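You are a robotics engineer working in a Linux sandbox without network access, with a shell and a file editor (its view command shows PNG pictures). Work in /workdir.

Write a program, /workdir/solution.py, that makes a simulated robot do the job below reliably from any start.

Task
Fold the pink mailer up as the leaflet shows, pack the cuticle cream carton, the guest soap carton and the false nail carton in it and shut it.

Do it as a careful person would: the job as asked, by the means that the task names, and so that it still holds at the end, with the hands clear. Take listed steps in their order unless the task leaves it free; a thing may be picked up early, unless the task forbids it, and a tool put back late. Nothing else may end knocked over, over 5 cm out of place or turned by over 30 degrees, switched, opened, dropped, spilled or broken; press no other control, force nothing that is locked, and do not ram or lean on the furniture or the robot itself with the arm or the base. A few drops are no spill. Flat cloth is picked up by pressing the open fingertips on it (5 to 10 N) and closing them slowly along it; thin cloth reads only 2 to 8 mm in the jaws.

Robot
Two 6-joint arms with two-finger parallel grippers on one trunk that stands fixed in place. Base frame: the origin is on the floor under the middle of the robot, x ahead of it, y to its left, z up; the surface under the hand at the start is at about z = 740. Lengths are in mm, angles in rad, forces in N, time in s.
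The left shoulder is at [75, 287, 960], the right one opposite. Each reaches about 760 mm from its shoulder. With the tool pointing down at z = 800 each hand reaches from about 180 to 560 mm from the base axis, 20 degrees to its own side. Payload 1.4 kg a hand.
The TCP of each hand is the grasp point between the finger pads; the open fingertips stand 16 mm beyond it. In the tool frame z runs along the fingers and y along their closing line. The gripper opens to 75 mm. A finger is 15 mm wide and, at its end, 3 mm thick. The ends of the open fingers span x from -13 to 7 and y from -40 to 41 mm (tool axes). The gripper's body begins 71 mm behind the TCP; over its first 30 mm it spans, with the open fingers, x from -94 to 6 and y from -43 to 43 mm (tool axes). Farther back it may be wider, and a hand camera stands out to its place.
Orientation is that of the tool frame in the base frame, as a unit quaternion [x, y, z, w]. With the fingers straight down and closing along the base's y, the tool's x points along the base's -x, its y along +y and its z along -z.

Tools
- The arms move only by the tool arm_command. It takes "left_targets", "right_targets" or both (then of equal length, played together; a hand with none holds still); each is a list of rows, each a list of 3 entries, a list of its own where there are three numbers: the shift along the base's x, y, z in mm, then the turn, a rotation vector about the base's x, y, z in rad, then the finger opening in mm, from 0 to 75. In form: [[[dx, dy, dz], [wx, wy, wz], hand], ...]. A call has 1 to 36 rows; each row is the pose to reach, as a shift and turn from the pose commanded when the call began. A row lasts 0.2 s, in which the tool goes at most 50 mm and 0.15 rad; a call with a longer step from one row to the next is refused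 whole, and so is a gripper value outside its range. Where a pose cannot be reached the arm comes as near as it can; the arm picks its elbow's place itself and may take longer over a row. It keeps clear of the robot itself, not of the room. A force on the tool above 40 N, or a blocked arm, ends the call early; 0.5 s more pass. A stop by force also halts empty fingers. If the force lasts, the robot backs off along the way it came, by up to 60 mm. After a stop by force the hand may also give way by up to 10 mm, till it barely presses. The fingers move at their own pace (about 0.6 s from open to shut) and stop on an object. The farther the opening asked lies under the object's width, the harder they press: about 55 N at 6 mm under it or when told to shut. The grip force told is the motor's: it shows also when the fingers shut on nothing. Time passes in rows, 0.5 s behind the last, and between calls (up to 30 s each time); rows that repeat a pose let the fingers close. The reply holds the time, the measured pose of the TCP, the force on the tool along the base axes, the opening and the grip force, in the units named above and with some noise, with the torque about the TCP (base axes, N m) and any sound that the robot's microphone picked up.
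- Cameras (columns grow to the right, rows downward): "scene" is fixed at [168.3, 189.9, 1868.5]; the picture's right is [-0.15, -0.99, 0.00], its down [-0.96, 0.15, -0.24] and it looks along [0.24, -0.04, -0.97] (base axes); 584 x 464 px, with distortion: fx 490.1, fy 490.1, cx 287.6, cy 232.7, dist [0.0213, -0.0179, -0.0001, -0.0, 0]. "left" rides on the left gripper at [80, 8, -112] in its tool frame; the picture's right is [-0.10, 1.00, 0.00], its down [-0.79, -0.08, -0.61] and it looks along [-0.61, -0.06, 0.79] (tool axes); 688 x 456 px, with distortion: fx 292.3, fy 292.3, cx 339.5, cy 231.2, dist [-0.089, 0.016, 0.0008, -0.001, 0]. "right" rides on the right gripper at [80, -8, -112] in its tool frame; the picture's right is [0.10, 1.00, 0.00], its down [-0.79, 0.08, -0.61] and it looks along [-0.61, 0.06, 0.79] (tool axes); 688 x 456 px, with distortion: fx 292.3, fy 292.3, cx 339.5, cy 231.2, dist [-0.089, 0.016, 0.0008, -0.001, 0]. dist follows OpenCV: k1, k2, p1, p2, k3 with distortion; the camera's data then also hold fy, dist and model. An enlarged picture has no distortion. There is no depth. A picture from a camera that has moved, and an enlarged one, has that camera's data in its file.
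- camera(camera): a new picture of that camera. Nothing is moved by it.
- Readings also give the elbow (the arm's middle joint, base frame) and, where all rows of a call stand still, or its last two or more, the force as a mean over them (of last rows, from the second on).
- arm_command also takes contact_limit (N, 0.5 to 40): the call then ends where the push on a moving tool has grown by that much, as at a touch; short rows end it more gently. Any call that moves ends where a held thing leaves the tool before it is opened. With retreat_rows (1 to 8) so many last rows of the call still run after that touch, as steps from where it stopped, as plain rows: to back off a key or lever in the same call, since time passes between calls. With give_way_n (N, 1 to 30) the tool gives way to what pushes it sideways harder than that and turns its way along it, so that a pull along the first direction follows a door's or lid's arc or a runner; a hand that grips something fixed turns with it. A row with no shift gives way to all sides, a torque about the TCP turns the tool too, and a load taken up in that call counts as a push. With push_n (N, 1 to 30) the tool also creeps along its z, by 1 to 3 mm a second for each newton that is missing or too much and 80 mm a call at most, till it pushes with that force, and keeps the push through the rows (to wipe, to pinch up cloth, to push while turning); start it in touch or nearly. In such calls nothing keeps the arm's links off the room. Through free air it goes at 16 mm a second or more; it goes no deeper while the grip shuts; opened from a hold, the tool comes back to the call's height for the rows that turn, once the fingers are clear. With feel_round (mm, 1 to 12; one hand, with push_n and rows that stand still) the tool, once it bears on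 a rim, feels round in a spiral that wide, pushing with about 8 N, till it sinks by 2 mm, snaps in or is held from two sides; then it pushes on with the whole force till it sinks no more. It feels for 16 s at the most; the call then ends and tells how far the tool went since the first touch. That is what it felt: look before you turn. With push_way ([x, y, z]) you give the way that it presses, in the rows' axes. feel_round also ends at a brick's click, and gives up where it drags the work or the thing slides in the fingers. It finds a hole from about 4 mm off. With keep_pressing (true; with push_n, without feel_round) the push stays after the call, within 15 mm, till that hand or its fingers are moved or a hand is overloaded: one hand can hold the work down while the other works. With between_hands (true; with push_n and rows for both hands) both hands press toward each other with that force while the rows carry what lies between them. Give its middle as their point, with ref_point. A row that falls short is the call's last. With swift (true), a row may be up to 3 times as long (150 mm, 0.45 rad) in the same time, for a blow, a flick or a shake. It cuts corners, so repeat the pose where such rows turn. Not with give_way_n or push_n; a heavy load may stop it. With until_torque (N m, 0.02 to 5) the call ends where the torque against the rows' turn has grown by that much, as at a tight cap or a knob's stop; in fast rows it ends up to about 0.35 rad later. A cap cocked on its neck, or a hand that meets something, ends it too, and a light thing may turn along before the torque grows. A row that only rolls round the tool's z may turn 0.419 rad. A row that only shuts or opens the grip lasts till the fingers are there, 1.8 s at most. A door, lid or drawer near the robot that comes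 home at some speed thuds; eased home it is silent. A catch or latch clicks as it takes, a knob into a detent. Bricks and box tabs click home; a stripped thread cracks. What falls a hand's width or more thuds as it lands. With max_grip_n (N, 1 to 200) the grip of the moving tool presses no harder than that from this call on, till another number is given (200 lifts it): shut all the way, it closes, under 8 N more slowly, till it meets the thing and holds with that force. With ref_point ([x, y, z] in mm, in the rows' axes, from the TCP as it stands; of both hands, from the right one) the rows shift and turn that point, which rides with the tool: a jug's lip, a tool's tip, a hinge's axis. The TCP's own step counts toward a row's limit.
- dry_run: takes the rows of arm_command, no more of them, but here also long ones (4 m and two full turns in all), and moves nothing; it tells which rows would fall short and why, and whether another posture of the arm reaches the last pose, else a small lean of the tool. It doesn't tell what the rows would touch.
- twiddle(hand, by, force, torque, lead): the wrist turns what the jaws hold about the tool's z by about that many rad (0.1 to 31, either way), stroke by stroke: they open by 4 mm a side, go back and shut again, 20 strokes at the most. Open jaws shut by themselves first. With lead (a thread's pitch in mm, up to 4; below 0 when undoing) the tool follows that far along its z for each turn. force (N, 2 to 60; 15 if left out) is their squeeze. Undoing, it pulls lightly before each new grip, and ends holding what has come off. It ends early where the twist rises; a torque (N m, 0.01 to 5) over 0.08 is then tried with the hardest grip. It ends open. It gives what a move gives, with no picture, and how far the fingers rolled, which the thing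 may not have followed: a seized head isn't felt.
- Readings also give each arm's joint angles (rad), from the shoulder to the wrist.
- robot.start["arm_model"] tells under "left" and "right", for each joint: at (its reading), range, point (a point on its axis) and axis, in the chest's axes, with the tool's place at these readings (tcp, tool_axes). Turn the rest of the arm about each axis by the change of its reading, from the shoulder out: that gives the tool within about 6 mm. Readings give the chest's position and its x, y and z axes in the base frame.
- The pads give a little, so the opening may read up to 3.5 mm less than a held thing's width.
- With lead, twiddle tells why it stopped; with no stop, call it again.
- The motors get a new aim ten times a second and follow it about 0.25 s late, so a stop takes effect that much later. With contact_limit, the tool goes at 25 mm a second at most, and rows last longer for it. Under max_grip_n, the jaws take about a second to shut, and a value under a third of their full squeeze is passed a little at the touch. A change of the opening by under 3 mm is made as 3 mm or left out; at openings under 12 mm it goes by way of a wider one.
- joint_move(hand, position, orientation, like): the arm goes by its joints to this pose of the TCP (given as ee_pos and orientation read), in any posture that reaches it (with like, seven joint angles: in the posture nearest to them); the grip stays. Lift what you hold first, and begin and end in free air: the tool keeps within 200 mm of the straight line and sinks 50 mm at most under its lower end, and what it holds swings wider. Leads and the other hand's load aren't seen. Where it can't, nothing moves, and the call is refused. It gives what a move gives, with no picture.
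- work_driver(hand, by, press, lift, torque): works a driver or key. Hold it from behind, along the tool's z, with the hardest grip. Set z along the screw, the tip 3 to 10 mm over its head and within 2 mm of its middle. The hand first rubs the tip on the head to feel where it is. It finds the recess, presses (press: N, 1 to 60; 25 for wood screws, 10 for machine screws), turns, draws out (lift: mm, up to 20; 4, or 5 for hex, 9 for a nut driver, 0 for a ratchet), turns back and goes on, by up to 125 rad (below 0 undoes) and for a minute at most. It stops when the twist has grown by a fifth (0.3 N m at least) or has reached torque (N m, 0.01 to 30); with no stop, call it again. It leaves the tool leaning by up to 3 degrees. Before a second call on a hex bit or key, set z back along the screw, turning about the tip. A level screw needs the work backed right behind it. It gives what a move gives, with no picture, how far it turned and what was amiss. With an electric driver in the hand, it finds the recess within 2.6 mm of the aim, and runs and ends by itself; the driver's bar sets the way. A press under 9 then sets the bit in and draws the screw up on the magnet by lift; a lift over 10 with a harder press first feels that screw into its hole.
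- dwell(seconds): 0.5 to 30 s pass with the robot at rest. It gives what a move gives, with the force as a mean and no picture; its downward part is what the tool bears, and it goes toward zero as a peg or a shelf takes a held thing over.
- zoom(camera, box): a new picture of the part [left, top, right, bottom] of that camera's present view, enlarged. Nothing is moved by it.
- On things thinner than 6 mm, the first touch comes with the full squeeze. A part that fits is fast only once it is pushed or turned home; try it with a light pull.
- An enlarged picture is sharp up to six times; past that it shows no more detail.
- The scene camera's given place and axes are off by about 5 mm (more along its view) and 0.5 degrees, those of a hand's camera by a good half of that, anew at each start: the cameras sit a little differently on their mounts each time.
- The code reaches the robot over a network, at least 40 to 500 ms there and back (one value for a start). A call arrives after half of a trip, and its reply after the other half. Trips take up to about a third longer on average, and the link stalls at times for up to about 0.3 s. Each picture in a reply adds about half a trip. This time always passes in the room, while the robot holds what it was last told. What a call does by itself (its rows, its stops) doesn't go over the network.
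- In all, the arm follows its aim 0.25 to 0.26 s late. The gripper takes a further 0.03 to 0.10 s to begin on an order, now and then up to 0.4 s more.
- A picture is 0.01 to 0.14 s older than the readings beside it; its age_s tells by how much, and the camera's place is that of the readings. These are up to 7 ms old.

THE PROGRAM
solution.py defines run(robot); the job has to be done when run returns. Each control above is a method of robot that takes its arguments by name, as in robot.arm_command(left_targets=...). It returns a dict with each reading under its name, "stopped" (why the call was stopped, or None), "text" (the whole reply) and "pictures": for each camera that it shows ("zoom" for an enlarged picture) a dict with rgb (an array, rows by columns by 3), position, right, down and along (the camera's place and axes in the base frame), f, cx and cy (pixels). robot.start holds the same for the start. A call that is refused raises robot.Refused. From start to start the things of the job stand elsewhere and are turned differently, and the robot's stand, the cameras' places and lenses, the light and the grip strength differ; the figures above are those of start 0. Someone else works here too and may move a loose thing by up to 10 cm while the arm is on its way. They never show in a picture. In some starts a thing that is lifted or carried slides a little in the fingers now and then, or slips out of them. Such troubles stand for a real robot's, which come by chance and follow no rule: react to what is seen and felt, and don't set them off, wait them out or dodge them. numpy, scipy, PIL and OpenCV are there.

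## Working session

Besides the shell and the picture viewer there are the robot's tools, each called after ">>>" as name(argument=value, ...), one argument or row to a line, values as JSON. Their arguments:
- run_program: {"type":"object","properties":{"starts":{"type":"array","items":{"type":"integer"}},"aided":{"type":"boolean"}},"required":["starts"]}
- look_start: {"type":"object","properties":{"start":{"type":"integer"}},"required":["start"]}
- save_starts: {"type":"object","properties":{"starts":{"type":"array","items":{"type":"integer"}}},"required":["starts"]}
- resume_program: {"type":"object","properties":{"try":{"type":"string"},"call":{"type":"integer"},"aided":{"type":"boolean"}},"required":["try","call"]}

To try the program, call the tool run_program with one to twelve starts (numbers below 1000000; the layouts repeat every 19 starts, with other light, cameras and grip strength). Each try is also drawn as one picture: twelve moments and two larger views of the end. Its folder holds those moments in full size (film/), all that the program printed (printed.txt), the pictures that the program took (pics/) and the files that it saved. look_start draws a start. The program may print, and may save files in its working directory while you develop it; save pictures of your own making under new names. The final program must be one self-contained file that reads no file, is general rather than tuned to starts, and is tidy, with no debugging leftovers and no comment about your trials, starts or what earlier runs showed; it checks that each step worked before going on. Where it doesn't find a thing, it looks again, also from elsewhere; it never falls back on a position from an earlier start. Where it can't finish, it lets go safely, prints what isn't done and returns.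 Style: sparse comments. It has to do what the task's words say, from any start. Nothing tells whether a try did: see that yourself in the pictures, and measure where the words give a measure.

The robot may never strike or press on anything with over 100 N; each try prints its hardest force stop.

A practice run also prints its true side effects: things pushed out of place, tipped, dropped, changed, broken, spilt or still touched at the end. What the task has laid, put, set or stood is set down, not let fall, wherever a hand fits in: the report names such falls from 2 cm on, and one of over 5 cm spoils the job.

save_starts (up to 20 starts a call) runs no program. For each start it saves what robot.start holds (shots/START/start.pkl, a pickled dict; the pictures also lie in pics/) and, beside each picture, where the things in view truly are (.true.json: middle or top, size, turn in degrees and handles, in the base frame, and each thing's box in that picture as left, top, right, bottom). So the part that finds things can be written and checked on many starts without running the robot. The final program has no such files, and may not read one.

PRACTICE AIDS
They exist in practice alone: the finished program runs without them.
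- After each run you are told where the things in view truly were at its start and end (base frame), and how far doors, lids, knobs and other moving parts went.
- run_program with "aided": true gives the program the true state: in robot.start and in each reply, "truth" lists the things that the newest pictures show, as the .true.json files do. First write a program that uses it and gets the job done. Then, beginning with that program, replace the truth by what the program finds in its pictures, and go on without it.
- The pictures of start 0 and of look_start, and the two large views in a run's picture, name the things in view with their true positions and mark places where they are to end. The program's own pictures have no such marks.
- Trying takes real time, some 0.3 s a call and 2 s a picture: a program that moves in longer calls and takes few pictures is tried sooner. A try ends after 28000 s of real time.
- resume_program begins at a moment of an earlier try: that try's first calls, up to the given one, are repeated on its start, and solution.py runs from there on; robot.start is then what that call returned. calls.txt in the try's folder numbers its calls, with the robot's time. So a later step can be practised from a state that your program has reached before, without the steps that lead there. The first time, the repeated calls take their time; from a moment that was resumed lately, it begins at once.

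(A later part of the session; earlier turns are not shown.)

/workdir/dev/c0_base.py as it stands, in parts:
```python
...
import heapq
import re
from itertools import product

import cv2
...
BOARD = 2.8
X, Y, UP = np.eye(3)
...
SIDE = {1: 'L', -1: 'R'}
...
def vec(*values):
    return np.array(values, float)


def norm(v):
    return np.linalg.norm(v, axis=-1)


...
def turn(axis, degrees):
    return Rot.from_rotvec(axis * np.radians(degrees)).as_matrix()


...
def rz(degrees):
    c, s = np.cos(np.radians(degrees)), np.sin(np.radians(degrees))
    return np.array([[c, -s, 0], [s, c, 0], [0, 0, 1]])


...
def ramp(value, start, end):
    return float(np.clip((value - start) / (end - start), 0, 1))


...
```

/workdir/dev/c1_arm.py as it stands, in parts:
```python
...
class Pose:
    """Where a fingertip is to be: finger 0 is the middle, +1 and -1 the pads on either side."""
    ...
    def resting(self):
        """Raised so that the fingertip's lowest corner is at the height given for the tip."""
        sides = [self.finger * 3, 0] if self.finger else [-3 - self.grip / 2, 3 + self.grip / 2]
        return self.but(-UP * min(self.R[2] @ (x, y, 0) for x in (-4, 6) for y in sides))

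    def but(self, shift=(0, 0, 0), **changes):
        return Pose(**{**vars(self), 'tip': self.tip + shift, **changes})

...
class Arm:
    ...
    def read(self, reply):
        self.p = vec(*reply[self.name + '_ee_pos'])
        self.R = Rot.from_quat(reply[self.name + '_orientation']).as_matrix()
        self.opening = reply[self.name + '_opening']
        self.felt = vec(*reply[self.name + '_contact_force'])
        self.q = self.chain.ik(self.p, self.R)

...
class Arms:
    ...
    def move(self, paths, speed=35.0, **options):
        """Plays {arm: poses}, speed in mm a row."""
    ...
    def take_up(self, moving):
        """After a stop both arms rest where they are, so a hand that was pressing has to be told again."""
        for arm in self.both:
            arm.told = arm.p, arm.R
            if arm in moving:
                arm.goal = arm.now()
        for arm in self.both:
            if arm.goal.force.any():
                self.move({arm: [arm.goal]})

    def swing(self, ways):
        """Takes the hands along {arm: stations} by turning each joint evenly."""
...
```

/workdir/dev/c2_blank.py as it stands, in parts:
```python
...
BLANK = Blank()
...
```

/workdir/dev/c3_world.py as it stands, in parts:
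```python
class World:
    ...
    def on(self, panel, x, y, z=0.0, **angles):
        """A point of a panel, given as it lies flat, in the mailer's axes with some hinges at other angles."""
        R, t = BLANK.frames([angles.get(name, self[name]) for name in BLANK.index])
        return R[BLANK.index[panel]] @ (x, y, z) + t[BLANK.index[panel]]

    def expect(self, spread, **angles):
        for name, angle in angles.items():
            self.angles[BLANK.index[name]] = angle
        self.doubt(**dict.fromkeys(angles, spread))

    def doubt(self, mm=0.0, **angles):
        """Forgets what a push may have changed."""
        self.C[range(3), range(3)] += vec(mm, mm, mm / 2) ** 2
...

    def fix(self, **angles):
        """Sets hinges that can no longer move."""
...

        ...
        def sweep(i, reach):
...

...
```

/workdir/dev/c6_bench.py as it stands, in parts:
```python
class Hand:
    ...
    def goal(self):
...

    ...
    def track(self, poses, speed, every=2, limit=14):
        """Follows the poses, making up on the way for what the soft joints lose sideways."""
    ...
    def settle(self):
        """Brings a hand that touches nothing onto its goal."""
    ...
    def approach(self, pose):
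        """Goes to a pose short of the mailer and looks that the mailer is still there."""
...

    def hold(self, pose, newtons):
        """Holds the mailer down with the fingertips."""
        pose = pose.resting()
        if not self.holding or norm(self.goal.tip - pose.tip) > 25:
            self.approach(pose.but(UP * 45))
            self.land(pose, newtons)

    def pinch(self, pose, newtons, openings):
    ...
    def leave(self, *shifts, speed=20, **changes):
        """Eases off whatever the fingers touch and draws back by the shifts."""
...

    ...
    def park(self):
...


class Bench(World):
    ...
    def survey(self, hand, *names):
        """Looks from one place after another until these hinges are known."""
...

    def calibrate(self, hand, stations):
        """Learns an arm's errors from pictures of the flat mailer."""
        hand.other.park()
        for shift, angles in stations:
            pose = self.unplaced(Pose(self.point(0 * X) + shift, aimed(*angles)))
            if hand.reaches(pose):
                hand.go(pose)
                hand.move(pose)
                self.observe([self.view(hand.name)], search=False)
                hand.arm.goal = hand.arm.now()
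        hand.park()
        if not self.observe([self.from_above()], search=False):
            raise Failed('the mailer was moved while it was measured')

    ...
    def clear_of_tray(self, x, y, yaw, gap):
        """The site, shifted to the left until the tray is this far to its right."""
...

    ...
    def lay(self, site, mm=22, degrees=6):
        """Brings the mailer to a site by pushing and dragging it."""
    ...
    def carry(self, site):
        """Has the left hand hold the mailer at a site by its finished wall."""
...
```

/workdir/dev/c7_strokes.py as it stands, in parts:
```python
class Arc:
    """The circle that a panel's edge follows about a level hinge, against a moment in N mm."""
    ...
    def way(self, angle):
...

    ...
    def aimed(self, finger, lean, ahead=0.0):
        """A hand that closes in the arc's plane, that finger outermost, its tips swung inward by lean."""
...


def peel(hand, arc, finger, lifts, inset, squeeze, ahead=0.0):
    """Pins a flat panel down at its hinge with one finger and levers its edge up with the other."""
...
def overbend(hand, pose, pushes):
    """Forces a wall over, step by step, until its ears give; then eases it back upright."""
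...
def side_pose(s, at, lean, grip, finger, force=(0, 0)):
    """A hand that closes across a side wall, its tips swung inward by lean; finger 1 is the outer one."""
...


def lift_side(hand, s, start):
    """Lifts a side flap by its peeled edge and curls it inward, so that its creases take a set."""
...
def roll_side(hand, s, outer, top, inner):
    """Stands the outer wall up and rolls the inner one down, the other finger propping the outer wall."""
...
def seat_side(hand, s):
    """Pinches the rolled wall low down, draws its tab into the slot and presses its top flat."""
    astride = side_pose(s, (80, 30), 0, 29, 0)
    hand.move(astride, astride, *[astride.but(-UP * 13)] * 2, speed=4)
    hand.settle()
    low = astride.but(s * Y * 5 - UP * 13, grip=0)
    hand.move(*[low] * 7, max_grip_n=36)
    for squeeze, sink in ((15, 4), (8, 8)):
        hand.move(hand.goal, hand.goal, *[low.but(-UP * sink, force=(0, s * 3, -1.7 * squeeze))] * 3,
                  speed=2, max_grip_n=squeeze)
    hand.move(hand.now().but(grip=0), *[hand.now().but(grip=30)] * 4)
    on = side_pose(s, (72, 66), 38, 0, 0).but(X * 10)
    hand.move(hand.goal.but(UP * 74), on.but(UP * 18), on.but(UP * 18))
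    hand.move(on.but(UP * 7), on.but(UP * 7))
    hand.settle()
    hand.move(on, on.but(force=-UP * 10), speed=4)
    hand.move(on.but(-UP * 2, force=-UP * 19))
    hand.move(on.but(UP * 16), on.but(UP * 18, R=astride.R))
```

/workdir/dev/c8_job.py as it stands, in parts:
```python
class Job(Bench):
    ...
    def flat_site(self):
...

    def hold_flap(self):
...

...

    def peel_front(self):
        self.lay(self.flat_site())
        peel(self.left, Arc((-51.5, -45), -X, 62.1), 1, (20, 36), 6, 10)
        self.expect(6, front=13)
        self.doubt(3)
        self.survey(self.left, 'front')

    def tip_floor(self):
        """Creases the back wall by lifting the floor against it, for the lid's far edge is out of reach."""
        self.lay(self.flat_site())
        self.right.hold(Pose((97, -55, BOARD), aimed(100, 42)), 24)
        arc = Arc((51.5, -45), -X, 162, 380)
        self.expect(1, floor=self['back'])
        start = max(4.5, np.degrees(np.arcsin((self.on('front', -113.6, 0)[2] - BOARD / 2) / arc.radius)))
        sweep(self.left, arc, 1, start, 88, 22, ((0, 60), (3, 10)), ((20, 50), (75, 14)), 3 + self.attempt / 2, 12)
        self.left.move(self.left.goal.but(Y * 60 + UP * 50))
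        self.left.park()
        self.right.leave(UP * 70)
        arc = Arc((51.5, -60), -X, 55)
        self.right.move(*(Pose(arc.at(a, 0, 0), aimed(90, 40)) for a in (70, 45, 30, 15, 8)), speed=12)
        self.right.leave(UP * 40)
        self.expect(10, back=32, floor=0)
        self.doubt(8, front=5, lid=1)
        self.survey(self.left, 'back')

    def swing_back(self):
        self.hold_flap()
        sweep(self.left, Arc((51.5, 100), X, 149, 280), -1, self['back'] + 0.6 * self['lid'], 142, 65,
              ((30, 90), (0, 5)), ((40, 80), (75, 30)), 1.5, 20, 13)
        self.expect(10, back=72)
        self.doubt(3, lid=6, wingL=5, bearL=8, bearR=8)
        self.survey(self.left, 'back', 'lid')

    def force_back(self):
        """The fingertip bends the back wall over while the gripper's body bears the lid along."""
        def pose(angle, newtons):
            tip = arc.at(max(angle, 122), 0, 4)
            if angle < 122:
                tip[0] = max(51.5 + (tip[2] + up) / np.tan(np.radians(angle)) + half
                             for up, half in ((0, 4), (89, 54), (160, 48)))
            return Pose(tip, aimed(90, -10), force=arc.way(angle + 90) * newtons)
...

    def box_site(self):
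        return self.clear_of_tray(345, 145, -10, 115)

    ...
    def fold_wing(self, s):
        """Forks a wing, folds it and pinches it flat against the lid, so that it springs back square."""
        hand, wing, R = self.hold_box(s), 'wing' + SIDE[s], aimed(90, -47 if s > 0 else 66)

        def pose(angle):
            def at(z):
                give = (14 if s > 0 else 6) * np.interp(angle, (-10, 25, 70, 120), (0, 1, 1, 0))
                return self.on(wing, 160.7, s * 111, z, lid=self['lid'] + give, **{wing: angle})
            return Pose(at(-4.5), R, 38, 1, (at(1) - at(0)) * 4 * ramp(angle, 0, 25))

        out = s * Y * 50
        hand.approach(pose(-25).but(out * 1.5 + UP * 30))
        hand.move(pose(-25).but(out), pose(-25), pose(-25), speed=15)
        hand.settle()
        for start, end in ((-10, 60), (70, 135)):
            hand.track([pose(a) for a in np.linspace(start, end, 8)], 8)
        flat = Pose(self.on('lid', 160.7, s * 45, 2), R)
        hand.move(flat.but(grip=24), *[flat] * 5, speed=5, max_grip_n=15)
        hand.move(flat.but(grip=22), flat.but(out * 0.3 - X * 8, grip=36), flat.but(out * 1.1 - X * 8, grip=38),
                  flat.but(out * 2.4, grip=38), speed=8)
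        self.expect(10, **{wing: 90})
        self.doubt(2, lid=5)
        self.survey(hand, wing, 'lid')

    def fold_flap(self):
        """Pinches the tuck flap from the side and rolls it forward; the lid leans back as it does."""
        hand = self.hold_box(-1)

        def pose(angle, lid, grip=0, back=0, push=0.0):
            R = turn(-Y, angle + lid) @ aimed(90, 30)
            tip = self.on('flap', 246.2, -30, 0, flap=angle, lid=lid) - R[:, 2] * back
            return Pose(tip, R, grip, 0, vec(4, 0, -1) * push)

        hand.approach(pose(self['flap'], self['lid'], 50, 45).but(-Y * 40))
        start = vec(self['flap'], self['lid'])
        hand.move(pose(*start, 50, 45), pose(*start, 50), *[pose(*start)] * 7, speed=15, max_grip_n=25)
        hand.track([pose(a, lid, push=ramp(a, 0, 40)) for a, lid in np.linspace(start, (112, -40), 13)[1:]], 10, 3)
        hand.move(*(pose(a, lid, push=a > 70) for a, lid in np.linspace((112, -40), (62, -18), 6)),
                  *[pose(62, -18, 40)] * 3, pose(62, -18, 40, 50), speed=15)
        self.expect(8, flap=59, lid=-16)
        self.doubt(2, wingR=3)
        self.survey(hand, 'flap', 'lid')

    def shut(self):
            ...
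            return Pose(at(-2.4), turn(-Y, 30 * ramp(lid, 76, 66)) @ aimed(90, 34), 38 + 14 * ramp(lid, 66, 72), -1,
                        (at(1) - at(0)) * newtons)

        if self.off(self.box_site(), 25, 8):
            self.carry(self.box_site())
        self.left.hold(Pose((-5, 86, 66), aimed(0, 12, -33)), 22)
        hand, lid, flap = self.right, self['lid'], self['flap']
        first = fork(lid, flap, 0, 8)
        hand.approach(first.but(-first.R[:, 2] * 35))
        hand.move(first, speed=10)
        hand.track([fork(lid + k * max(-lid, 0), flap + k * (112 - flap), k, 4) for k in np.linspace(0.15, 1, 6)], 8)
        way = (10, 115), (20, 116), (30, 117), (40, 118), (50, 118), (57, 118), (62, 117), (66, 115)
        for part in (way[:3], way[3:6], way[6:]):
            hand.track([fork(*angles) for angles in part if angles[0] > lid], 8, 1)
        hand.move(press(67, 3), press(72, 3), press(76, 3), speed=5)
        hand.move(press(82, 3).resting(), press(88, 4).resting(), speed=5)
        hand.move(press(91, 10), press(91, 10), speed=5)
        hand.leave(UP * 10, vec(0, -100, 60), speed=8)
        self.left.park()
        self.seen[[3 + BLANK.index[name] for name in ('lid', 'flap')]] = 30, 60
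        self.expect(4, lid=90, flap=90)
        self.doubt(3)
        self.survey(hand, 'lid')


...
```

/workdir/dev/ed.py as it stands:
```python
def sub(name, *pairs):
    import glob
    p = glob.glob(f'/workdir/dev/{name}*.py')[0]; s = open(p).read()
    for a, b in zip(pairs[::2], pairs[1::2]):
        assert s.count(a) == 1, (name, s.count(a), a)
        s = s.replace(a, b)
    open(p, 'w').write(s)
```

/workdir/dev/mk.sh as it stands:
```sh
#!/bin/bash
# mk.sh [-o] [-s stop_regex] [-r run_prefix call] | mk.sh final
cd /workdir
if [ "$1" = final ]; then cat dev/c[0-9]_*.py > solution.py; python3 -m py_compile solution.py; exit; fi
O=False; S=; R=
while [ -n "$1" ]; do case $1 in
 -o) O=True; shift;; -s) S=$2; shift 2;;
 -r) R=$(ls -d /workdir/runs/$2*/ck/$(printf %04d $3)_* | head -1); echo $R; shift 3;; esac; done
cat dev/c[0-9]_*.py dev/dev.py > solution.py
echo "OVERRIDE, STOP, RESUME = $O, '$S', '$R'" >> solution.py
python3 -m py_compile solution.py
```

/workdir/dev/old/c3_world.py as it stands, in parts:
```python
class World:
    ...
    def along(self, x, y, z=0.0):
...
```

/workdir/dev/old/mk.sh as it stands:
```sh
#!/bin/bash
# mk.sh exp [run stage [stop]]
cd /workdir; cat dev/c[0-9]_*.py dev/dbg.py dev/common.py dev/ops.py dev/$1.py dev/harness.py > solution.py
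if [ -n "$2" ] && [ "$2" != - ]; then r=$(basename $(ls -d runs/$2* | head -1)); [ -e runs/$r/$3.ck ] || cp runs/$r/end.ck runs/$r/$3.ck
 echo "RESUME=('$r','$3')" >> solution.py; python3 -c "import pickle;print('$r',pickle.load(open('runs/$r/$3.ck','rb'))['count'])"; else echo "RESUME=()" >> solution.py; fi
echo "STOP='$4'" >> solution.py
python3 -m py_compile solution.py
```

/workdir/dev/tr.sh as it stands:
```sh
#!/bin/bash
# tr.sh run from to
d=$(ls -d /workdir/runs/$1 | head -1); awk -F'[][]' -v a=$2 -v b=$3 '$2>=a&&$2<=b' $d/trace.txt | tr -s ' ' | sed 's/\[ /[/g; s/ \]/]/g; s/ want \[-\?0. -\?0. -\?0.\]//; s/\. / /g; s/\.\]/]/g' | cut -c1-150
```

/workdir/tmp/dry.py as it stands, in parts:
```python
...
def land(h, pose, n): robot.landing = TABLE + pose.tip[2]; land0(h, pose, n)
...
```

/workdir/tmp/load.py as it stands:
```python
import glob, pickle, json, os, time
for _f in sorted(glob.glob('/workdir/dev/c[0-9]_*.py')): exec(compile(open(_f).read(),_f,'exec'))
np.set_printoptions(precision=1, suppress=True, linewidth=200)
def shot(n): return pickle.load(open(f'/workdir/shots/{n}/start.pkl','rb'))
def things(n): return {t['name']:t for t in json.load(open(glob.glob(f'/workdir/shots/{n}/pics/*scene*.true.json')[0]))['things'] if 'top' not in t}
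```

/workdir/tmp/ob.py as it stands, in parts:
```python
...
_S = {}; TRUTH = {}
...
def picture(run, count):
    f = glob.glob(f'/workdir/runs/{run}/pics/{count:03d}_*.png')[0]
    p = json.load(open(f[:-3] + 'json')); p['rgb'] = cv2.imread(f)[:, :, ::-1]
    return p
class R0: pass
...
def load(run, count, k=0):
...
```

```bash
cd /workdir; wc -l runs/089_start0/calls.txt; grep -c "camera\|zoom" runs/089_start0/calls.txt; ls runs/089_start0/pics | grep png | head -12 | tr '\n' ' '; grep "camera\|zoom" runs/089_start0/calls.txt | head -9 | tr '\n' ' '; cd dev; python3 - <<'P'
from ed import sub
sub('dev', """    _S['t'] = r.get('time_s', _S['t'])
""", """    _S['t'] = r.get('time_s', _S['t'])
    if control in ('camera', 'zoom'):
        _os.makedirs('im', exist_ok=True)
        p = dict(r['pictures']['zoom' if control == 'zoom' else kw['camera']])
        p['rgb'] = cv2.imencode('.png', p['rgb'])[1]
        _pk.dump(p, open(f"im/{_S['count']}.pkl", 'wb'))
""")
P
cd ..; python3 - <<'P'
s=open('tmp/ob.py').read()
s=s.replace("""    f = glob.glob(f'/workdir/runs/{run}/pics/{count:03d}_*.png')[0]
    p = json.load(open(f[:-3] + 'json')); p['rgb'] = cv2.imread(f)[:, :, ::-1]
""","""    p = pickle.load(open(f'/workdir/runs/{run}/im/{count}.pkl', 'rb')); p['rgb'] = cv2.imdecode(p['rgb'], 1)
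""")
open('tmp/ob.py','w').write(s)
P
bash dev/tr.sh 089_start0 394 417 | grep -v settle; bash dev/tr.sh 089_start5 286 291; bash dev/tr.sh 089_start5 450 455
```

```text
440 runs/089_start0/calls.txt
91
000_left.png 000_right.png 000_scene.png 003_scene.png 004_zoom.png 005_zoom.png 006_zoom.png 007_zoom.png 011_left.png 015_left.png 019_left.png 023_left.png 2 5.5 s camera 3 6.1 s zoom 4 6.7 s zoom 5 7.2 s zoom 6 7.6 s zoom 9 13.4 s camera 12 18.4 s camera 15 24.8 s camera 18 30.4 s camera [394] steady<lock_side r tip [-18.9 -57.2 -0.1] err [-4.4 -6.1 -7] want [0 0 -34] F [0.8 4.4 29.3] g 0.0 
[395] go<approach l tip [-19.6 175.5 106.9] err [-1.6 -0.9 2.3] F [-1.1 -2.4 1.6] g 44.8 
[398] approach<roll_side l tip [-20.4 173 105.7] err [-2.4 -3.3 1.1] F [1.5 4.9 -2.2] g 44.8 
[402] roll_side<lock_side l tip [-17.6 157 73.7] err [0.4 -1.4 -0.8] F [-1.4 -1.6 1] g 44.8 
[406] roll_side<lock_side l tip [-20.6 65.3 89.4] err [-2.6 -0.6 0.9] want [0 -2.3 -0.5] F [0 4.3 -0.6] g 45.2 
[407] roll_side<lock_side l tip [-18.6 53.4 73.7] err [-0.6 -1.5 1.9] want [0 -2.5 -4] F [2.3 3.1 1.6] g 42.2 
[408] roll_side<lock_side l tip [-19.7 53.8 54] err [-1.7 -2.5 1.2] want [0 -2.5 -4] F [2.2 2.9 1] g 35.3 
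[409] roll_side<lock_side l tip [-18.6 61.7 36.2] err [-0.6 -2.8 1.3] want [-0 -4 -3] F [0.2 4.9 3.2] g 25.1 
[410] roll_side<lock_side l tip [-18.9 70.3 34.8] err [-0.9 -5.3 4] want [-0 -6 -2] F [-6.6 1.7 18.8] g 18.2 
[411] seat_side<lock_side l tip [-19.4 77.5 18.3] err [-1.4 -2.5 1.3] F [-0.4 -1.2 3.9] g 28.9 
[415] seat_side<lock_side l tip [-19.4 85.4 16.8] err [-1.4 0.4 -0.2] F [-6 -3.1 5] g 8.7 
[416] seat_side<lock_side l tip [-22.7 85.9 12.5] err [-4.7 0.9 -0.5] want [0 3 -25.5] F [-4.9 -4 34.8] g 8.7 
[417] seat_side<lock_side l tip [-18.3 86.6 16.1] err [-0.3 1.6 7.1] want [0 3 -13.6] F [-5.1 -3.6 19.4] g 8.7 stopped in row 8 (left hand): the force
[286] land<hold r tip [-15.1 -53.7 5] err [-0.1 0.3 1.4] F [-0.6 -0.6 2] g 0.0 
[287] land<hold r tip [-14.5 -52.7 4.8] err [0.5 1.3 2.7] F [-2.8 -5.2 4.2] g 0.0 
[288] land<hold r tip [-14.9 -51.6 4.3] err [0.1 2.4 3.7] F [-1.4 -3.9 5] g 0.0 
[289] land<hold r tip [-14.3 -49.6 4.1] err [0.7 4.4 5] F [-2.1 -8.1 8.1] g 0.0 
[290] land<hold r tip [-16.3 -53.2 -1.4] err [-2.4 -5.5 -9] want [0 0 -34] F [-0.4 -3.8 39] g 0.0 
[291] steady<tuck_ear r tip [-16.3 -41.2 15.7] err [-2.3 6.4 8.1] want [0 0 -34] F [0.9 -4.6 16.5] g 0.8 stopped in row 3 (right hand): the force on t
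[450] settle<roll_side l tip [-17 154.7 78.3] err [1 1 0.6] F [0.7 -1.1 3.2] g 44.9 
[451] roll_side<lock_side l tip [-21.6 64.9 86] err [-3.6 -0.6 -2.1] want [0 -2.3 -0.5] F [-2 6.5 -0.5] g 45.1 
[452] roll_side<lock_side l tip [-19.5 53.3 70.3] err [-1.5 -1.6 -1.5] want [-0 -2.5 -4] F [2.1 4.1 1.4] g 41.9 
[453] roll_side<lock_side l tip [-18.9 55.2 51.3] err [-0.9 -1.1 -1.5] want [-0 -2.5 -4] F [1.7 4.8 4] g 34.4 
[454] roll_side<lock_side l tip [-18 62.6 34.6] err [0 -1.9 -0.3] want [0 -4 -3] F [0.2 5.8 5.6] g 25.6 
[455] roll_side<lock_side l tip [-17.2 74.3 30.6] err [0.8 -1.2 -0.2] want [0 -6 -2] F [0.1 0.7 0.1] g 13.9 stopped in row 2 (left hand): the held thi
```

```bash
cd /workdir/dev; python3 - <<'P'
from ed import sub
sub('c0', "import re\n", "import re\nfrom contextlib import contextmanager, suppress\n")
sub('c1', """            if arm.goal.force.any():
                self.move({arm: [arm.goal]})
""", """            if arm.goal.force.any():
                pressing, arm.goal = arm.goal, arm.goal.but(force=(0, 0, 0))
                self.move({arm: [pressing]})
""")
sub('c6', """    def hold(self, pose, newtons):
        \"\"\"Holds the mailer down with the fingertips.\"\"\"
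        pose = pose.resting()
        if not self.holding or norm(self.goal.tip - pose.tip) > 25:
            self.approach(pose.but(UP * 45))
            self.land(pose, newtons)
""", """    def bear(self):
        \"\"\"Makes the push that is felt as hard as the one that is meant.\"\"\"
        for _ in range(3):
            excess = norm(self.arm.felt) - norm(self.goal.force)
            if not -5 < excess < 3:
                self.move(self.goal.but(UP * np.clip(excess / 6, -1.2, 2)))

    def hold(self, pose, newtons):
        \"\"\"Holds the mailer down with the fingertips.\"\"\"
        pose = pose.resting()
        if not self.holding or norm(self.goal.tip - pose.tip) > 25:
            self.approach(pose.but(UP * 45))
            self.land(pose, newtons)
        self.bear()
""",
"""    def calibrate(self, hand, stations):""", """    @contextmanager
    def folding(self, hand, spread, expected, mm=3, **disturbed):
        \"\"\"Round a stroke: whether it ends or breaks off, its hinges are in doubt, and have to be looked at.\"\"\"
        try:
            yield
        finally:
            self.expect(spread, **expected)
            self.doubt(mm, **disturbed)
        self.survey(hand, *list(expected)[:2])

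    def calibrate(self, hand, stations):""")
sub('c7', """        hand.move(hand.goal, hand.goal, *[low.but(-UP * sink, force=(0, s * 3, -1.7 * squeeze))] * 3,
                  speed=2, max_grip_n=squeeze)
""", """        with suppress(Blocked):
            hand.move(hand.goal, hand.goal, *[low.but(-UP * sink, force=(0, s * 3, -1.6 * squeeze))] * 3,
                      speed=2, max_grip_n=squeeze)
""", "((15, 4), (8, 8))", "((15, 4), (8, 7))")
s = open('c8_job.py').read()
a, b = s.index('    def peel_front(self):'), s.index('    def box_site(self):')
s = s[:a] + '''    def peel_front(self):
        self.lay(self.flat_site())
        with self.folding(self.left, 6, dict(front=13)):
            peel(self.left, Arc((-51.5, -45), -X, 62.1), 1, (20, 36), 6, 10)

    def tip_floor(self):
        """Creases the back wall by lifting the floor against it, for the lid's far edge is out of reach."""
        self.lay(self.flat_site())
        self.right.hold(Pose((97, -55, BOARD), aimed(100, 42)), 24)
        self.expect(1, floor=self['back'])
        arc, down = Arc((51.5, -45), -X, 162, 380), Arc((51.5, -60), -X, 55)
        start = max(4.5, np.degrees(np.arcsin((self.on('front', -113.6, 0)[2] - BOARD / 2) / arc.radius)))
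        with self.folding(self.left, 10, dict(back=32, floor=0), 8, front=5, lid=1):
            sweep(self.left, arc, 1, start, 88, 22, ((0, 60), (3, 10)), ((20, 50), (75, 14)), 3 + self.attempt / 2, 12)
            self.left.move(self.left.goal.but(Y * 60 + UP * 50))
            self.left.park()
            self.right.leave(UP * 70)
            self.right.move(*(Pose(down.at(a, 0, 0), aimed(90, 40)) for a in (70, 45, 30, 15, 8)), speed=12)
            self.right.leave(UP * 40)

    def swing_back(self):
        self.hold_flap()
        with self.folding(self.left, 10, dict(back=68), lid=4, wingL=3, bearL=5, bearR=5):
            sweep(self.left, Arc((51.5, 100), X, 149, 280), -1, self['back'] + 0.6 * self['lid'], 142, 65,
                  ((30, 90), (0, 5)), ((40, 80), (75, 30)), 1.5, 20, 13)

    def force_back(self):
        """The fingertip bends the back wall over while the gripper's body bears the lid along."""
        def pose(angle, newtons):
            tip = arc.at(max(angle, 122), 0, 4)
            if angle < 122:
                tip[0] = max(51.5 + (tip[2] + up) / np.tan(np.radians(angle)) + half
                             for up, half in ((0, 4), (89, 54), (160, 48)))
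            return Pose(tip, aimed(90, -10), force=arc.way(angle + 90) * newtons)

        self.hold_flap()
        hand, arc, start = self.left, Arc((51.5, 15), X, 52), min(self['back'], 76)
        with self.folding(hand, 8, dict(back=90, bearL=-38, bearR=-38), 4, lid=3, wingL=2):
            hand.approach(pose(start - 4, 0).but(Y * 170))
            hand.move(pose(start - 4, 0))
            hand.move(*(pose(a, 3 * ramp(a, start, 122)) for a in np.linspace(start, 122, 10)), speed=12)
            overbend(hand, pose, ((140, 8), (150, 14), (157, 18), (162, 20), (166, 20), (169, 20)))
            hand.leave(vec(10, 0, 50), vec(10, 180, 50), speed=35)

    def next_front(self):
        if self['front'] < 83:
            return (self.peel_front if self['front'] < 7 else self.force_front),

    def force_front(self):
        def pose(angle, newtons):
            return Pose(arc.at(angle, 11), arc.aimed(1, np.interp(angle, (80, 140), (10, 20))), 28, 1,
                        arc.way(angle + 90) * newtons)

        self.hold_flap()
        hand, arc = self.left, Arc((-51.5, -55), -X, 62.1, 300)
        with self.folding(hand, 8, dict(front=88, fearL=-35, fearR=-35), 4):
            sweep(hand, arc, 1, self['front'], 142, 142, ((20, 90, 170), (3, 12, 20)), ((30, 70), (75, 28)), 3.9, 11)
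            overbend(hand, pose, ((150, 8), (156, 12), (161, 14), (165, 14), (168, 14)))
            hand.leave(UP * 50 - X * 8)

    def steady(self, s, site=(355, 235, 15), lean=0):
        """Has one hand hold the mailer for work on a side; gives the other hand."""
        if s < 0:
            self.carry(self.clear_of_tray(*site, 238))
            return self.right
        self.lay(self.flat_site(), 30, 8)
        self.right.hold(Pose((-15, -54, BOARD), aimed(90, 39)), 27)
        self.right.move(self.right.goal.but(R=aimed(90, 39, lean)), speed=3)
        self.right.bear()
        self.doubt(back=3, front=1)
        return self.left

    def next_side(self, s):
        outer, top, inner = (self[name + SIDE[s]] for name in ('outer', 'top', 'inner'))
        if s in self.locked:
            return None
        if outer > 15:
            return (self.lock_side if top + inner > 25 else self.raise_side), s
        for wall in ('back', 'front')[::s]:
            if self[wall[0] + 'ear' + SIDE[s]] < 79:
                return self.tuck_ear, s, wall
        if s > 0 and self['front'] < 87:
            return self.right_front,
        if s > 0 and self['back'] < 86:
            return self.right_back,
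        return (self.peel_side if inner + top < 5 else self.raise_side), s

    def tuck_ear(self, s, wall):
        """Pushes an ear in from behind, nearly flat against its wall, so that it springs back square."""
        ear, end = wall[0] + 'ear' + SIDE[s], 1 if wall == 'back' else -1

        def aim(angle):
            if wall == 'back':
                return rz(s * 30 * ramp(angle, 60, 150)) @ turn(-s * X, 56) @ aimed(0, 23)
            if s > 0:
                return aimed(90, -30, 13 * ramp(angle, 120, 165))
            return aimed(*vec(-30, 22, 48) + ramp(angle, 40, 150) * vec(13, -22, 12))

        def pose(angle, share):
            def at(z):
                return self.on(ear, end * 71, s * (85 + np.interp(angle, (0, 40, 120, 160), (37, 33, 33, 36))), z,
                               **{wall: lean - 4 * ramp(angle, 100, 160), ear: angle})
            tip = at(-6.5)
            if angle < 0:
                tip[1] = s * max(s * tip[1], 108)
            return Pose(tip, aim(angle), force=(at(1) - at(0)) * 2.6 * share)

        hand = self.steady(s, (355, 235, 15) if wall == 'back' else (398, 225, 28), 11.5 * end)
        lean, start, out = min(self[wall], 89) - 2, min(self[ear] - 19, 10), s * Y * 40
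        first = pose(start, 0).but(X * end * 16)
        with self.folding(hand, 12, {ear: 88}, 2, **{wall: 5}):
            hand.approach(first.but(out * 1.2 + UP * 30))
            hand.move(first.but(out * 0.8), first.but(out * 0.4), first, first, speed=15)
            hand.settle()
            hand.track([pose(a, ramp(a, start + 14, start + 28)) for a in (*np.linspace(start, 164, 22), 164, 164)], 8)
            hand.move(*(pose(a, ramp(a, 90, 170)) for a in np.linspace(164, 70, 8)), pose(70, 0).but(out * 1.5),
                      speed=10)

    def right_front(self):
        hand, first = self.steady(1), Pose((-85, 50, 52), aimed(90, -15))
        with self.folding(hand, 4, dict(front=90), 1):
            hand.approach(first.but(UP * 40))
            hand.move(first, first)
            hand.settle()
            hand.track([first.but(X * (d + 1.5 * self.attempt), force=X) for d in (20, 26, 29, 29)], 6, 1, 10)
            hand.move(first, first.but(Y * 40 + UP * 30), speed=12)

    def right_back(self):
        hand, first = self.steady(1), Pose((98, 108, 105), aimed(0, 15, -40))
        with self.folding(hand, 4, dict(back=89), 1, lid=1, wingL=2):
            hand.approach(first.but(Y * 70 + UP * 40))
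            hand.move(first, first)
            hand.settle()
            hand.track([first.but(-X * (d + 2.5 * self.attempt)) for d in (14, 22, 28, 28)], 6, 1, 10)
            hand.move(first.but(-X * 15), first.but(vec(-15, 70, 40)), speed=8)

    def peel_side(self, s):
        hand = self.steady(s)
        with self.folding(hand, 5, {'inner' + SIDE[s]: 9}, 2):
            peel(hand, Arc((-20 if s > 0 else -12, s * 153), s * Y, 65.4), s, (22, 31), 4, 7, 22 if s > 0 else 28)

    def raise_side(self, s):
        hand, names = self.steady(s), [name + SIDE[s] for name in ('outer', 'top', 'inner')]
        with self.folding(hand, 6, dict(zip(names, (41, 25, 16))), 2):
            lift_side(hand, s, np.clip(self[names[1]] + self[names[2]], 6, 14))

    def lock_side(self, s):
        hand, names = self.steady(s), [name + SIDE[s] for name in ('outer', 'top', 'inner')]
        clicks = self.arms.clicks
        with self.folding(hand, 4, dict(zip(names, (90, 94, 86))), 2, front=2, back=2):
            if self[names[0]] < 80:
                roll_side(hand, s, *(self[name] for name in names))
                self.seen[[3 + BLANK.index[name] for name in names]] = 52, 45, 58
            else:
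                hand.approach(side_pose(s, (80, 85), 0, 29, 0))
            seat_side(hand, s)
        if self.arms.clicks > clicks and self[names[0]] > 84:
            self.locked.add(s)
            self.fix(**dict(zip(names, (90, 94.5, 85.5))), **{end + 'ear' + SIDE[s]: 89.5 for end in 'fb'})

''' + s[b:]
open('c8_job.py', 'w').write(s)
s = open('c8_job.py').read()
def indent(s, first, last, head, tail):
    a = s.index(first); b = s.index(last, a) + len(last); c = s.index(tail, b); assert c == b
    return s[:a] + head + ''.join('    ' + l for l in s[a:b].splitlines(True)) + s[b + len(tail):]
s = indent(s, "        hand.approach(pose(-25)", "grip=38), speed=8)\n", "        with self.folding(hand, 10, {wing: 90}, 2, lid=5):\n",
 "        self.expect(10, **{wing: 90})\n        self.doubt(2, lid=5)\n        self.survey(hand, wing, 'lid')\n")
s = indent(s, "        hand.approach(pose(self['flap']", "40, 50), speed=15)\n", "        with self.folding(hand, 8, dict(flap=59, lid=-16), 2, wingR=3):\n",
 "        self.expect(8, flap=59, lid=-16)\n        self.doubt(2, wingR=3)\n        self.survey(hand, 'flap', 'lid')\n")
s = indent(s, "        hand.approach(first.but(-first.R", "= 30, 60\n", "        with self.folding(hand, 4, dict(lid=90, flap=90)):\n",
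 "        self.expect(4, lid=90, flap=90)\n        self.doubt(3)\n        self.survey(hand, 'lid')\n")
open('c8_job.py', 'w').write(s)
P
cd ..; python3 tmp/dry.py 0 | cut -c1-200; bash dev/mk.sh -o
```

```text
== start 0
   swivel -16.0 [393. 247.] -> [361. 220. -15.]
   drag [-16.  40.] -> [345. 260. -15.]
calls 491 rows 3738 23s {('force_front', 'left'): array([73.8,  2.4]), ('tuck_ear', 'left'): array([-10.1,  99. ]), ('pack', 'left'): array([-8.7, 99. ])}
```

>>> run_program(
  starts=[0,5,16],
  aided=true,
)

```text
start 0: the program ran to its end; ended at 1037 s after 580 calls; force stops 3, the hardest at 45 N; side effects: none; picture: runs/090_start0/film.png
truly, at the start (base frame, mm): pink mailer middle [381.0, 204.0, 741.0], turned -89.0 degrees; cuticle cream carton middle [433.0, -132.0, 753.0], turned 134.0 degrees; pink mailer top [385.0, 204.0, 743.0], turned -89.0 degrees; guest soap carton middle [389.0, -173.0, 752.0], turned 134.0 degrees; false nail carton middle [344.0, -216.0, 752.0], turned 134.0 degrees; gift tray middle [389.0, -173.0, 746.0], turned 134.0 degrees; pink mailer right front ear middle [301.0, 95.0, 741.0], turned to -0.0 degrees (shut 90.0, open 0.0); pink mailer right inner wall middle [384.0, 15.0, 741.0], turned to -0.0 degrees (shut 90.0, open 0.0); pink mailer front wall middle [299.0, 202.0, 741.0], turned to 0.0 degrees (shut 90.0, open 0.0); pink mailer right outer wall middle [383.0, 84.0, 741.0], turned to -0.0 degrees (shut 90.0, open 0.0); pink mailer right wall top middle [383.0, 49.0, 741.0], turned to -0.0 degrees (shut 90.0, open 0.0); pink mailer right back ear middle [464.0, 97.0, 741.0], turned to 0.0 degrees (shut 90.0, open 0.0); pink mailer left front ear middle [298.0, 310.0, 741.0],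 turned to -0.0 degrees (shut 90.0, open 0.0); pink mailer back wall middle [464.0, 205.0, 741.0], turned to -0.0 degrees (shut 90.0, open 0.0); pink mailer left outer wall middle [379.0, 324.0, 741.0], turned to -0.0 degrees (shut 90.0, open 0.0); pink mailer left wall top middle [379.0, 358.0, 741.0], turned to -0.0 degrees (shut 90.0, open 0.0)
truly, at the end (base frame, mm): pink mailer middle [356.0, 269.0, 741.0], turned -113.0 degrees; cuticle cream carton middle [433.0, -132.0, 753.0], turned 134.0 degrees; pink mailer top [359.0, 268.0, 743.0], turned -113.0 degrees; guest soap carton middle [389.0, -173.0, 752.0], turned 134.0 degrees; false nail carton middle [344.0, -216.0, 752.0], turned 134.0 degrees; folded purple t-shirt middle [406.0, -512.0, 769.0], turned -89.0 degrees; folded purple t-shirt middle [412.0, -508.0, 749.0], turned -91.0 degrees; pink mailer left wall top middle [406.0, 389.0, 793.0], turned to 34.9 degrees (shut 90.0, open 0.0); pink mailer left inner wall middle [395.0, 362.0, 806.0], turned to 77.4 degrees (shut 90.0, open 0.0); pink mailer left front ear middle [363.0, 359.0, 771.0], turned to 89.0 degrees (shut 90.0, open 0.0); pink mailer left outer wall middle [398.0, 370.0, 766.0], turned to 49.3 degrees (shut 90.0, open 0.0); gift tray middle [389.0, -173.0, 746.0], turned 134.0 degrees; pink mailer left lid wing middle [441.0, 342.0, 854.0], turned to 1.2 degrees (shut 90.0, open 0.0); pink mailer front wall middle [309.0, 289.0, 773.0], turned to 91.0 degrees (shut 90.0, open 0.0); pink mailer left back ear middle [416.0, 338.0, 771.0], turned to 86.7 degrees (shut 90.0, open 0.0); pink mailer tuck flap middle [402.0, 249.0, 932.0], turned to 0.0 degrees (shut 90.0, open 0.0)
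truly, parts that move: pink mailer right front ear turns from 90 (shut) to 0 (open) degrees: -0 at the start, -72.7 to -0 on the way, -37.6 at the end; pink mailer right inner wall turns from 90 (shut) to 0 (open) degrees: -0 at the start, -0 to 0.3 on the way, 0.2 at the end; pink mailer front wall turns from 90 (shut) to 0 (open) degrees: 0 at the start, 0 to 162.3 on the way, 91 at the end; pink mailer right outer wall turns from 90 (shut) to 0 (open) degrees: -0 at the start, -0.2 to 0.8 on the way, 0 at the end; pink mailer right wall top turns from 90 (shut) to 0 (open) degrees: -0 at the start, -0.3 to -0 on the way, -0.2 at the end; pink mailer right back ear turns from 90 (shut) to 0 (open) degrees: 0 at the start, -68.1 to 0.1 on the way, -38.5 at the end; pink mailer left front ear turns from 90 (shut) to 0 (open) degrees: -0 at the start, -72.7 to 165.3 on the way, 89 at the end; pink mailer back wall turns from 90 (shut) to 0 (open) degrees: -0 at the start, -0.2 to 161.6 on the way, 90.4 at the end
Trying again: the mailer does not stay in its place.
Trying again: stopped in row 9 (right hand): the force on the tool passed its limit at 45 N (the readings are from after the stop); the commanded pose is now the measured one.
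Stopped: lock side failed four times. Not done: folding the left side; folding the right side; packing the cuticle cream carton; packing the guest soap carton; packing the false nail carton; folding the wings and shutting the lid.

start 5: the program ran to its end; ended at 1100 s after 647 calls; force stops 3, the hardest at 43 N; side effects: none; picture: runs/090_start5/film.png
truly, at the start (base frame, mm): pink mailer middle [423.0, 272.0, 741.0], turned -80.0 degrees; cuticle cream carton middle [436.0, -146.0, 753.0], turned -80.0 degrees; pink mailer top [427.0, 272.0, 743.0], turned -80.0 degrees; guest soap carton middle [495.0, -135.0, 752.0], turned -80.0 degrees; false nail carton middle [556.0, -124.0, 752.0], turned -80.0 degrees; pink mailer front wall middle [342.0, 257.0, 741.0], turned to 0.0 degrees (shut 90.0, open 0.0); pink mailer right front ear middle [362.0, 152.0, 741.0], turned to -0.0 degrees (shut 90.0, open 0.0); pink mailer left front ear middle [324.0, 364.0, 741.0], turned to -0.0 degrees (shut 90.0, open 0.0); folded purple t-shirt middle [456.0, -462.0, 769.0], turned -89.0 degrees; pink mailer right outer wall middle [444.0, 154.0, 741.0], turned to -0.0 degrees (shut 90.0, open 0.0); folded purple t-shirt middle [462.0, -458.0, 749.0], turned -91.0 degrees; pink mailer left outer wall middle [402.0, 390.0, 741.0], turned to -0.0 degrees (shut 90.0, open 0.0); pink mailer right wall top middle [450.0, 119.0, 741.0], turned to -0.0 degrees (shut 90.0, open 0.0); pink mailer back wall middle [505.0, 286.0, 741.0], turned to -0.0 degrees (shut 90.0, open 0.0); pink mailer left wall top middle [396.0, 424.0, 741.0], turned to -0.0 degrees (shut 90.0, open 0.0); pink mailer right inner wall middle [456.0, 86.0, 741.0], turned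 to -0.0 degrees (shut 90.0, open 0.0)
truly, at the end (base frame, mm): pink mailer middle [377.0, 271.0, 741.0], turned -111.0 degrees; cuticle cream carton middle [436.0, -146.0, 753.0], turned -80.0 degrees; pink mailer top [380.0, 269.0, 743.0], turned -111.0 degrees; guest soap carton middle [495.0, -135.0, 752.0], turned -80.0 degrees; false nail carton middle [556.0, -124.0, 752.0], turned -80.0 degrees; folded purple t-shirt middle [456.0, -462.0, 769.0], turned -89.0 degrees; folded purple t-shirt middle [462.0, -458.0, 749.0], turned -91.0 degrees; pink mailer left inner wall middle [416.0, 376.0, 812.0], turned to 79.3 degrees (shut 90.0, open 0.0); pink mailer left wall top middle [424.0, 397.0, 789.0], turned to 15.0 degrees (shut 90.0, open 0.0); pink mailer left front ear middle [380.0, 360.0, 771.0], turned to 89.2 degrees (shut 90.0, open 0.0); pink mailer left outer wall middle [416.0, 374.0, 764.0], turned to 45.1 degrees (shut 90.0, open 0.0); pink mailer left lid wing middle [469.0, 343.0, 854.0], turned to 3.9 degrees (shut 90.0, open 0.0); pink mailer front wall middle [329.0, 289.0, 773.0], turned to 90.3 degrees (shut 90.0, open 0.0); pink mailer left back ear middle [436.0, 341.0, 773.0], turned to 85.8 degrees (shut 90.0, open 0.0); gift tray middle [495.0, -135.0, 746.0], turned -80.0 degrees; pink mailer tuck flap middle [445.0, 245.0, 931.0], turned to -0.0 degrees (shut 90.0, open 0.0)
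truly, parts that move: pink mailer front wall turns from 90 (shut) to 0 (open) degrees: 0 at the start, 0 to 160.1 on the way, 90.3 at the end; pink mailer right front ear turns from 90 (shut) to 0 (open) degrees: -0 at the start, -62.8 to -0 on the way, -36.5 at the end; pink mailer left front ear turns from 90 (shut) to 0 (open) degrees: -0 at the start, -62.8 to 165.8 on the way, 89.2 at the end; pink mailer right outer wall turns from 90 (shut) to 0 (open) degrees: -0 at the start, -0.2 to 1.3 on the way, 0 at the end; pink mailer left outer wall turns from 90 (shut) to 0 (open) degrees: -0 at the start, -0.1 to 90.5 on the way, 45.1 at the end; pink mailer right wall top turns from 90 (shut) to 0 (open) degrees: -0 at the start, -0.3 to -0 on the way, -0.2 at the end; pink mailer back wall turns from 90 (shut) to 0 (open) degrees: -0 at the start, -0.1 to 156.7 on the way, 86.8 at the end; pink mailer left wall top turns from 90 (shut) to 0 (open) degrees: -0 at the start, -0.4 to 60.1 on the way, 15 at the end
Trying again: stopped in row 9 (right hand): the force on the tool passed its limit at 43 N (the readings are from after the stop); the commanded pose is now the measured one.
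Trying again: stopped in row 9 (right hand): the force on the tool passed its limit at 43 N (the readings are from after the stop); the commanded pose is now the measured one.
Trying again: stopped in row 9 (right hand): the force on the tool passed its limit at 43 N (the readings are from after the stop); the commanded pose is now the measured one.
Stopped: lock side failed four times. Not done: folding the left side; folding the right side; packing the cuticle cream carton; packing the guest soap carton; packing the false nail carton; folding the wings and shutting the lid.

start 16: the program ran to its end; ended at 1683 s after 1037 calls; force stops 2, the hardest at 41 N; side effects: none; picture: runs/090_start16/film.png
truly, at the start (base frame, mm): pink mailer middle [344.0, 99.0, 741.0], turned -61.0 degrees; cuticle cream carton middle [436.0, -283.0, 753.0], turned 60.0 degrees; pink mailer top [348.0, 101.0, 743.0], turned -61.0 degrees; guest soap carton middle [384.0, -253.0, 752.0], turned 60.0 degrees; false nail carton middle [330.0, -221.0, 752.0], turned 60.0 degrees; pink mailer front wall middle [272.0, 59.0, 741.0], turned to 0.0 degrees (shut 90.0, open 0.0); pink mailer right front ear middle [325.0, -35.0, 741.0], turned to -0.0 degrees (shut 90.0, open 0.0); pink mailer left front ear middle [221.0, 154.0, 741.0], turned to -0.0 degrees (shut 90.0, open 0.0); pink mailer right outer wall middle [402.0, -7.0, 741.0], turned to -0.0 degrees (shut 90.0, open 0.0); gift tray middle [384.0, -253.0, 746.0], turned 60.0 degrees; pink mailer left outer wall middle [287.0, 204.0, 741.0], turned to -0.0 degrees (shut 90.0, open 0.0); pink mailer back wall middle [417.0, 139.0, 741.0], turned to -0.0 degrees (shut 90.0, open 0.0); pink mailer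 right wall top middle [419.0, -37.0, 741.0], turned to -0.0 degrees (shut 90.0, open 0.0); pink mailer left wall top middle [270.0, 234.0, 741.0], turned to -0.0 degrees (shut 90.0, open 0.0); pink mailer right back ear middle [468.0, 44.0, 741.0], turned to 0.0 degrees (shut 90.0, open 0.0); pink mailer left back ear middle [364.0, 232.0, 741.0], turned to 0.0 degrees (shut 90.0, open 0.0)
truly, at the end (base frame, mm): pink mailer middle [473.0, -58.0, 741.0], turned -97.0 degrees; cuticle cream carton middle [510.0, -55.0, 752.0], turned 82.0 degrees; pink mailer top [477.0, -59.0, 743.0], turned -97.0 degrees; guest soap carton middle [474.0, -88.0, 751.0], turned 83.0 degrees; false nail carton middle [481.0, -18.0, 751.0], turned 84.0 degrees; folded purple t-shirt middle [406.0, -562.0, 769.0], turned -89.0 degrees; folded purple t-shirt middle [412.0, -558.0, 749.0], turned -91.0 degrees; gift tray middle [384.0, -253.0, 746.0], turned 60.0 degrees; pink mailer right lid wing middle [491.0, -147.0, 854.0], turned to 67.8 degrees (shut 90.0, open 0.0); pink mailer right wall top middle [462.0, -143.0, 804.0], turned to 94.6 degrees (shut 90.0, open 0.0); pink mailer right outer wall middle [462.0, -146.0, 773.0], turned to 89.6 degrees (shut 90.0, open 0.0); pink mailer right inner wall middle [463.0, -139.0, 773.0], turned to 84.7 degrees (shut 90.0, open 0.0); pink mailer tuck flap middle [499.0, -62.0, 920.0], turned to 53.5 degrees (shut 90.0, open 0.0); pink mailer front wall middle [423.0, -52.0, 773.0], turned to 90.6 degrees (shut 90.0, open 0.0); pink mailer lid middle [523.0, -65.0, 854.0], turned to 2.2 degrees (shut 90.0, open 0.0)
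truly, parts that move: pink mailer front wall turns from 90 (shut) to 0 (open) degrees: 0 at the start, 0 to 162 on the way, 90.6 at the end; pink mailer right front ear turns from 90 (shut) to 0 (open) degrees: -0 at the start, -70.3 to 164 on the way, 89.5 at the end; pink mailer left front ear turns from 90 (shut) to 0 (open) degrees: -0 at the start, -70.3 to 161.3 on the way, 89.5 at the end; pink mailer right outer wall turns from 90 (shut) to 0 (open) degrees: -0 at the start, -0.1 to 90.4 on the way, 89.6 at the end; pink mailer left outer wall turns from 90 (shut) to 0 (open) degrees: -0 at the start, -0 to 90.4 on the way, 89.6 at the end; pink mailer back wall turns from 90 (shut) to 0 (open) degrees: -0 at the start, -0.7 to 157.9 on the way, 89.7 at the end; pink mailer right wall top turns from 90 (shut) to 0 (open) degrees: -0 at the start, -0.3 to 99.3 on the way, 94.6 at the end; pink mailer left wall top turns from 90 (shut) to 0 (open) degrees: -0 at the start, -3.7 to 99.4 on the way, 92.8 at the end
Trying again: stopped in row 5 (left hand): the force on the tool passed its limit at 40 N (the readings are from after the stop); the commanded pose is now the measured one.
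Trying again: the false nail carton cannot be grasped where it lies.
Trying again: stopped in row 9 (right hand): the force on the tool passed its limit at 41 N (the readings are from after the stop); the commanded pose is now the measured one.
Trying again: the mailer cannot be made out.
Trying again: the mailer cannot be made out.
Trying again: the mailer does not stay in its place.
Stopped: fold wing failed four times. Not done: folding the wings and shutting the lid.
```

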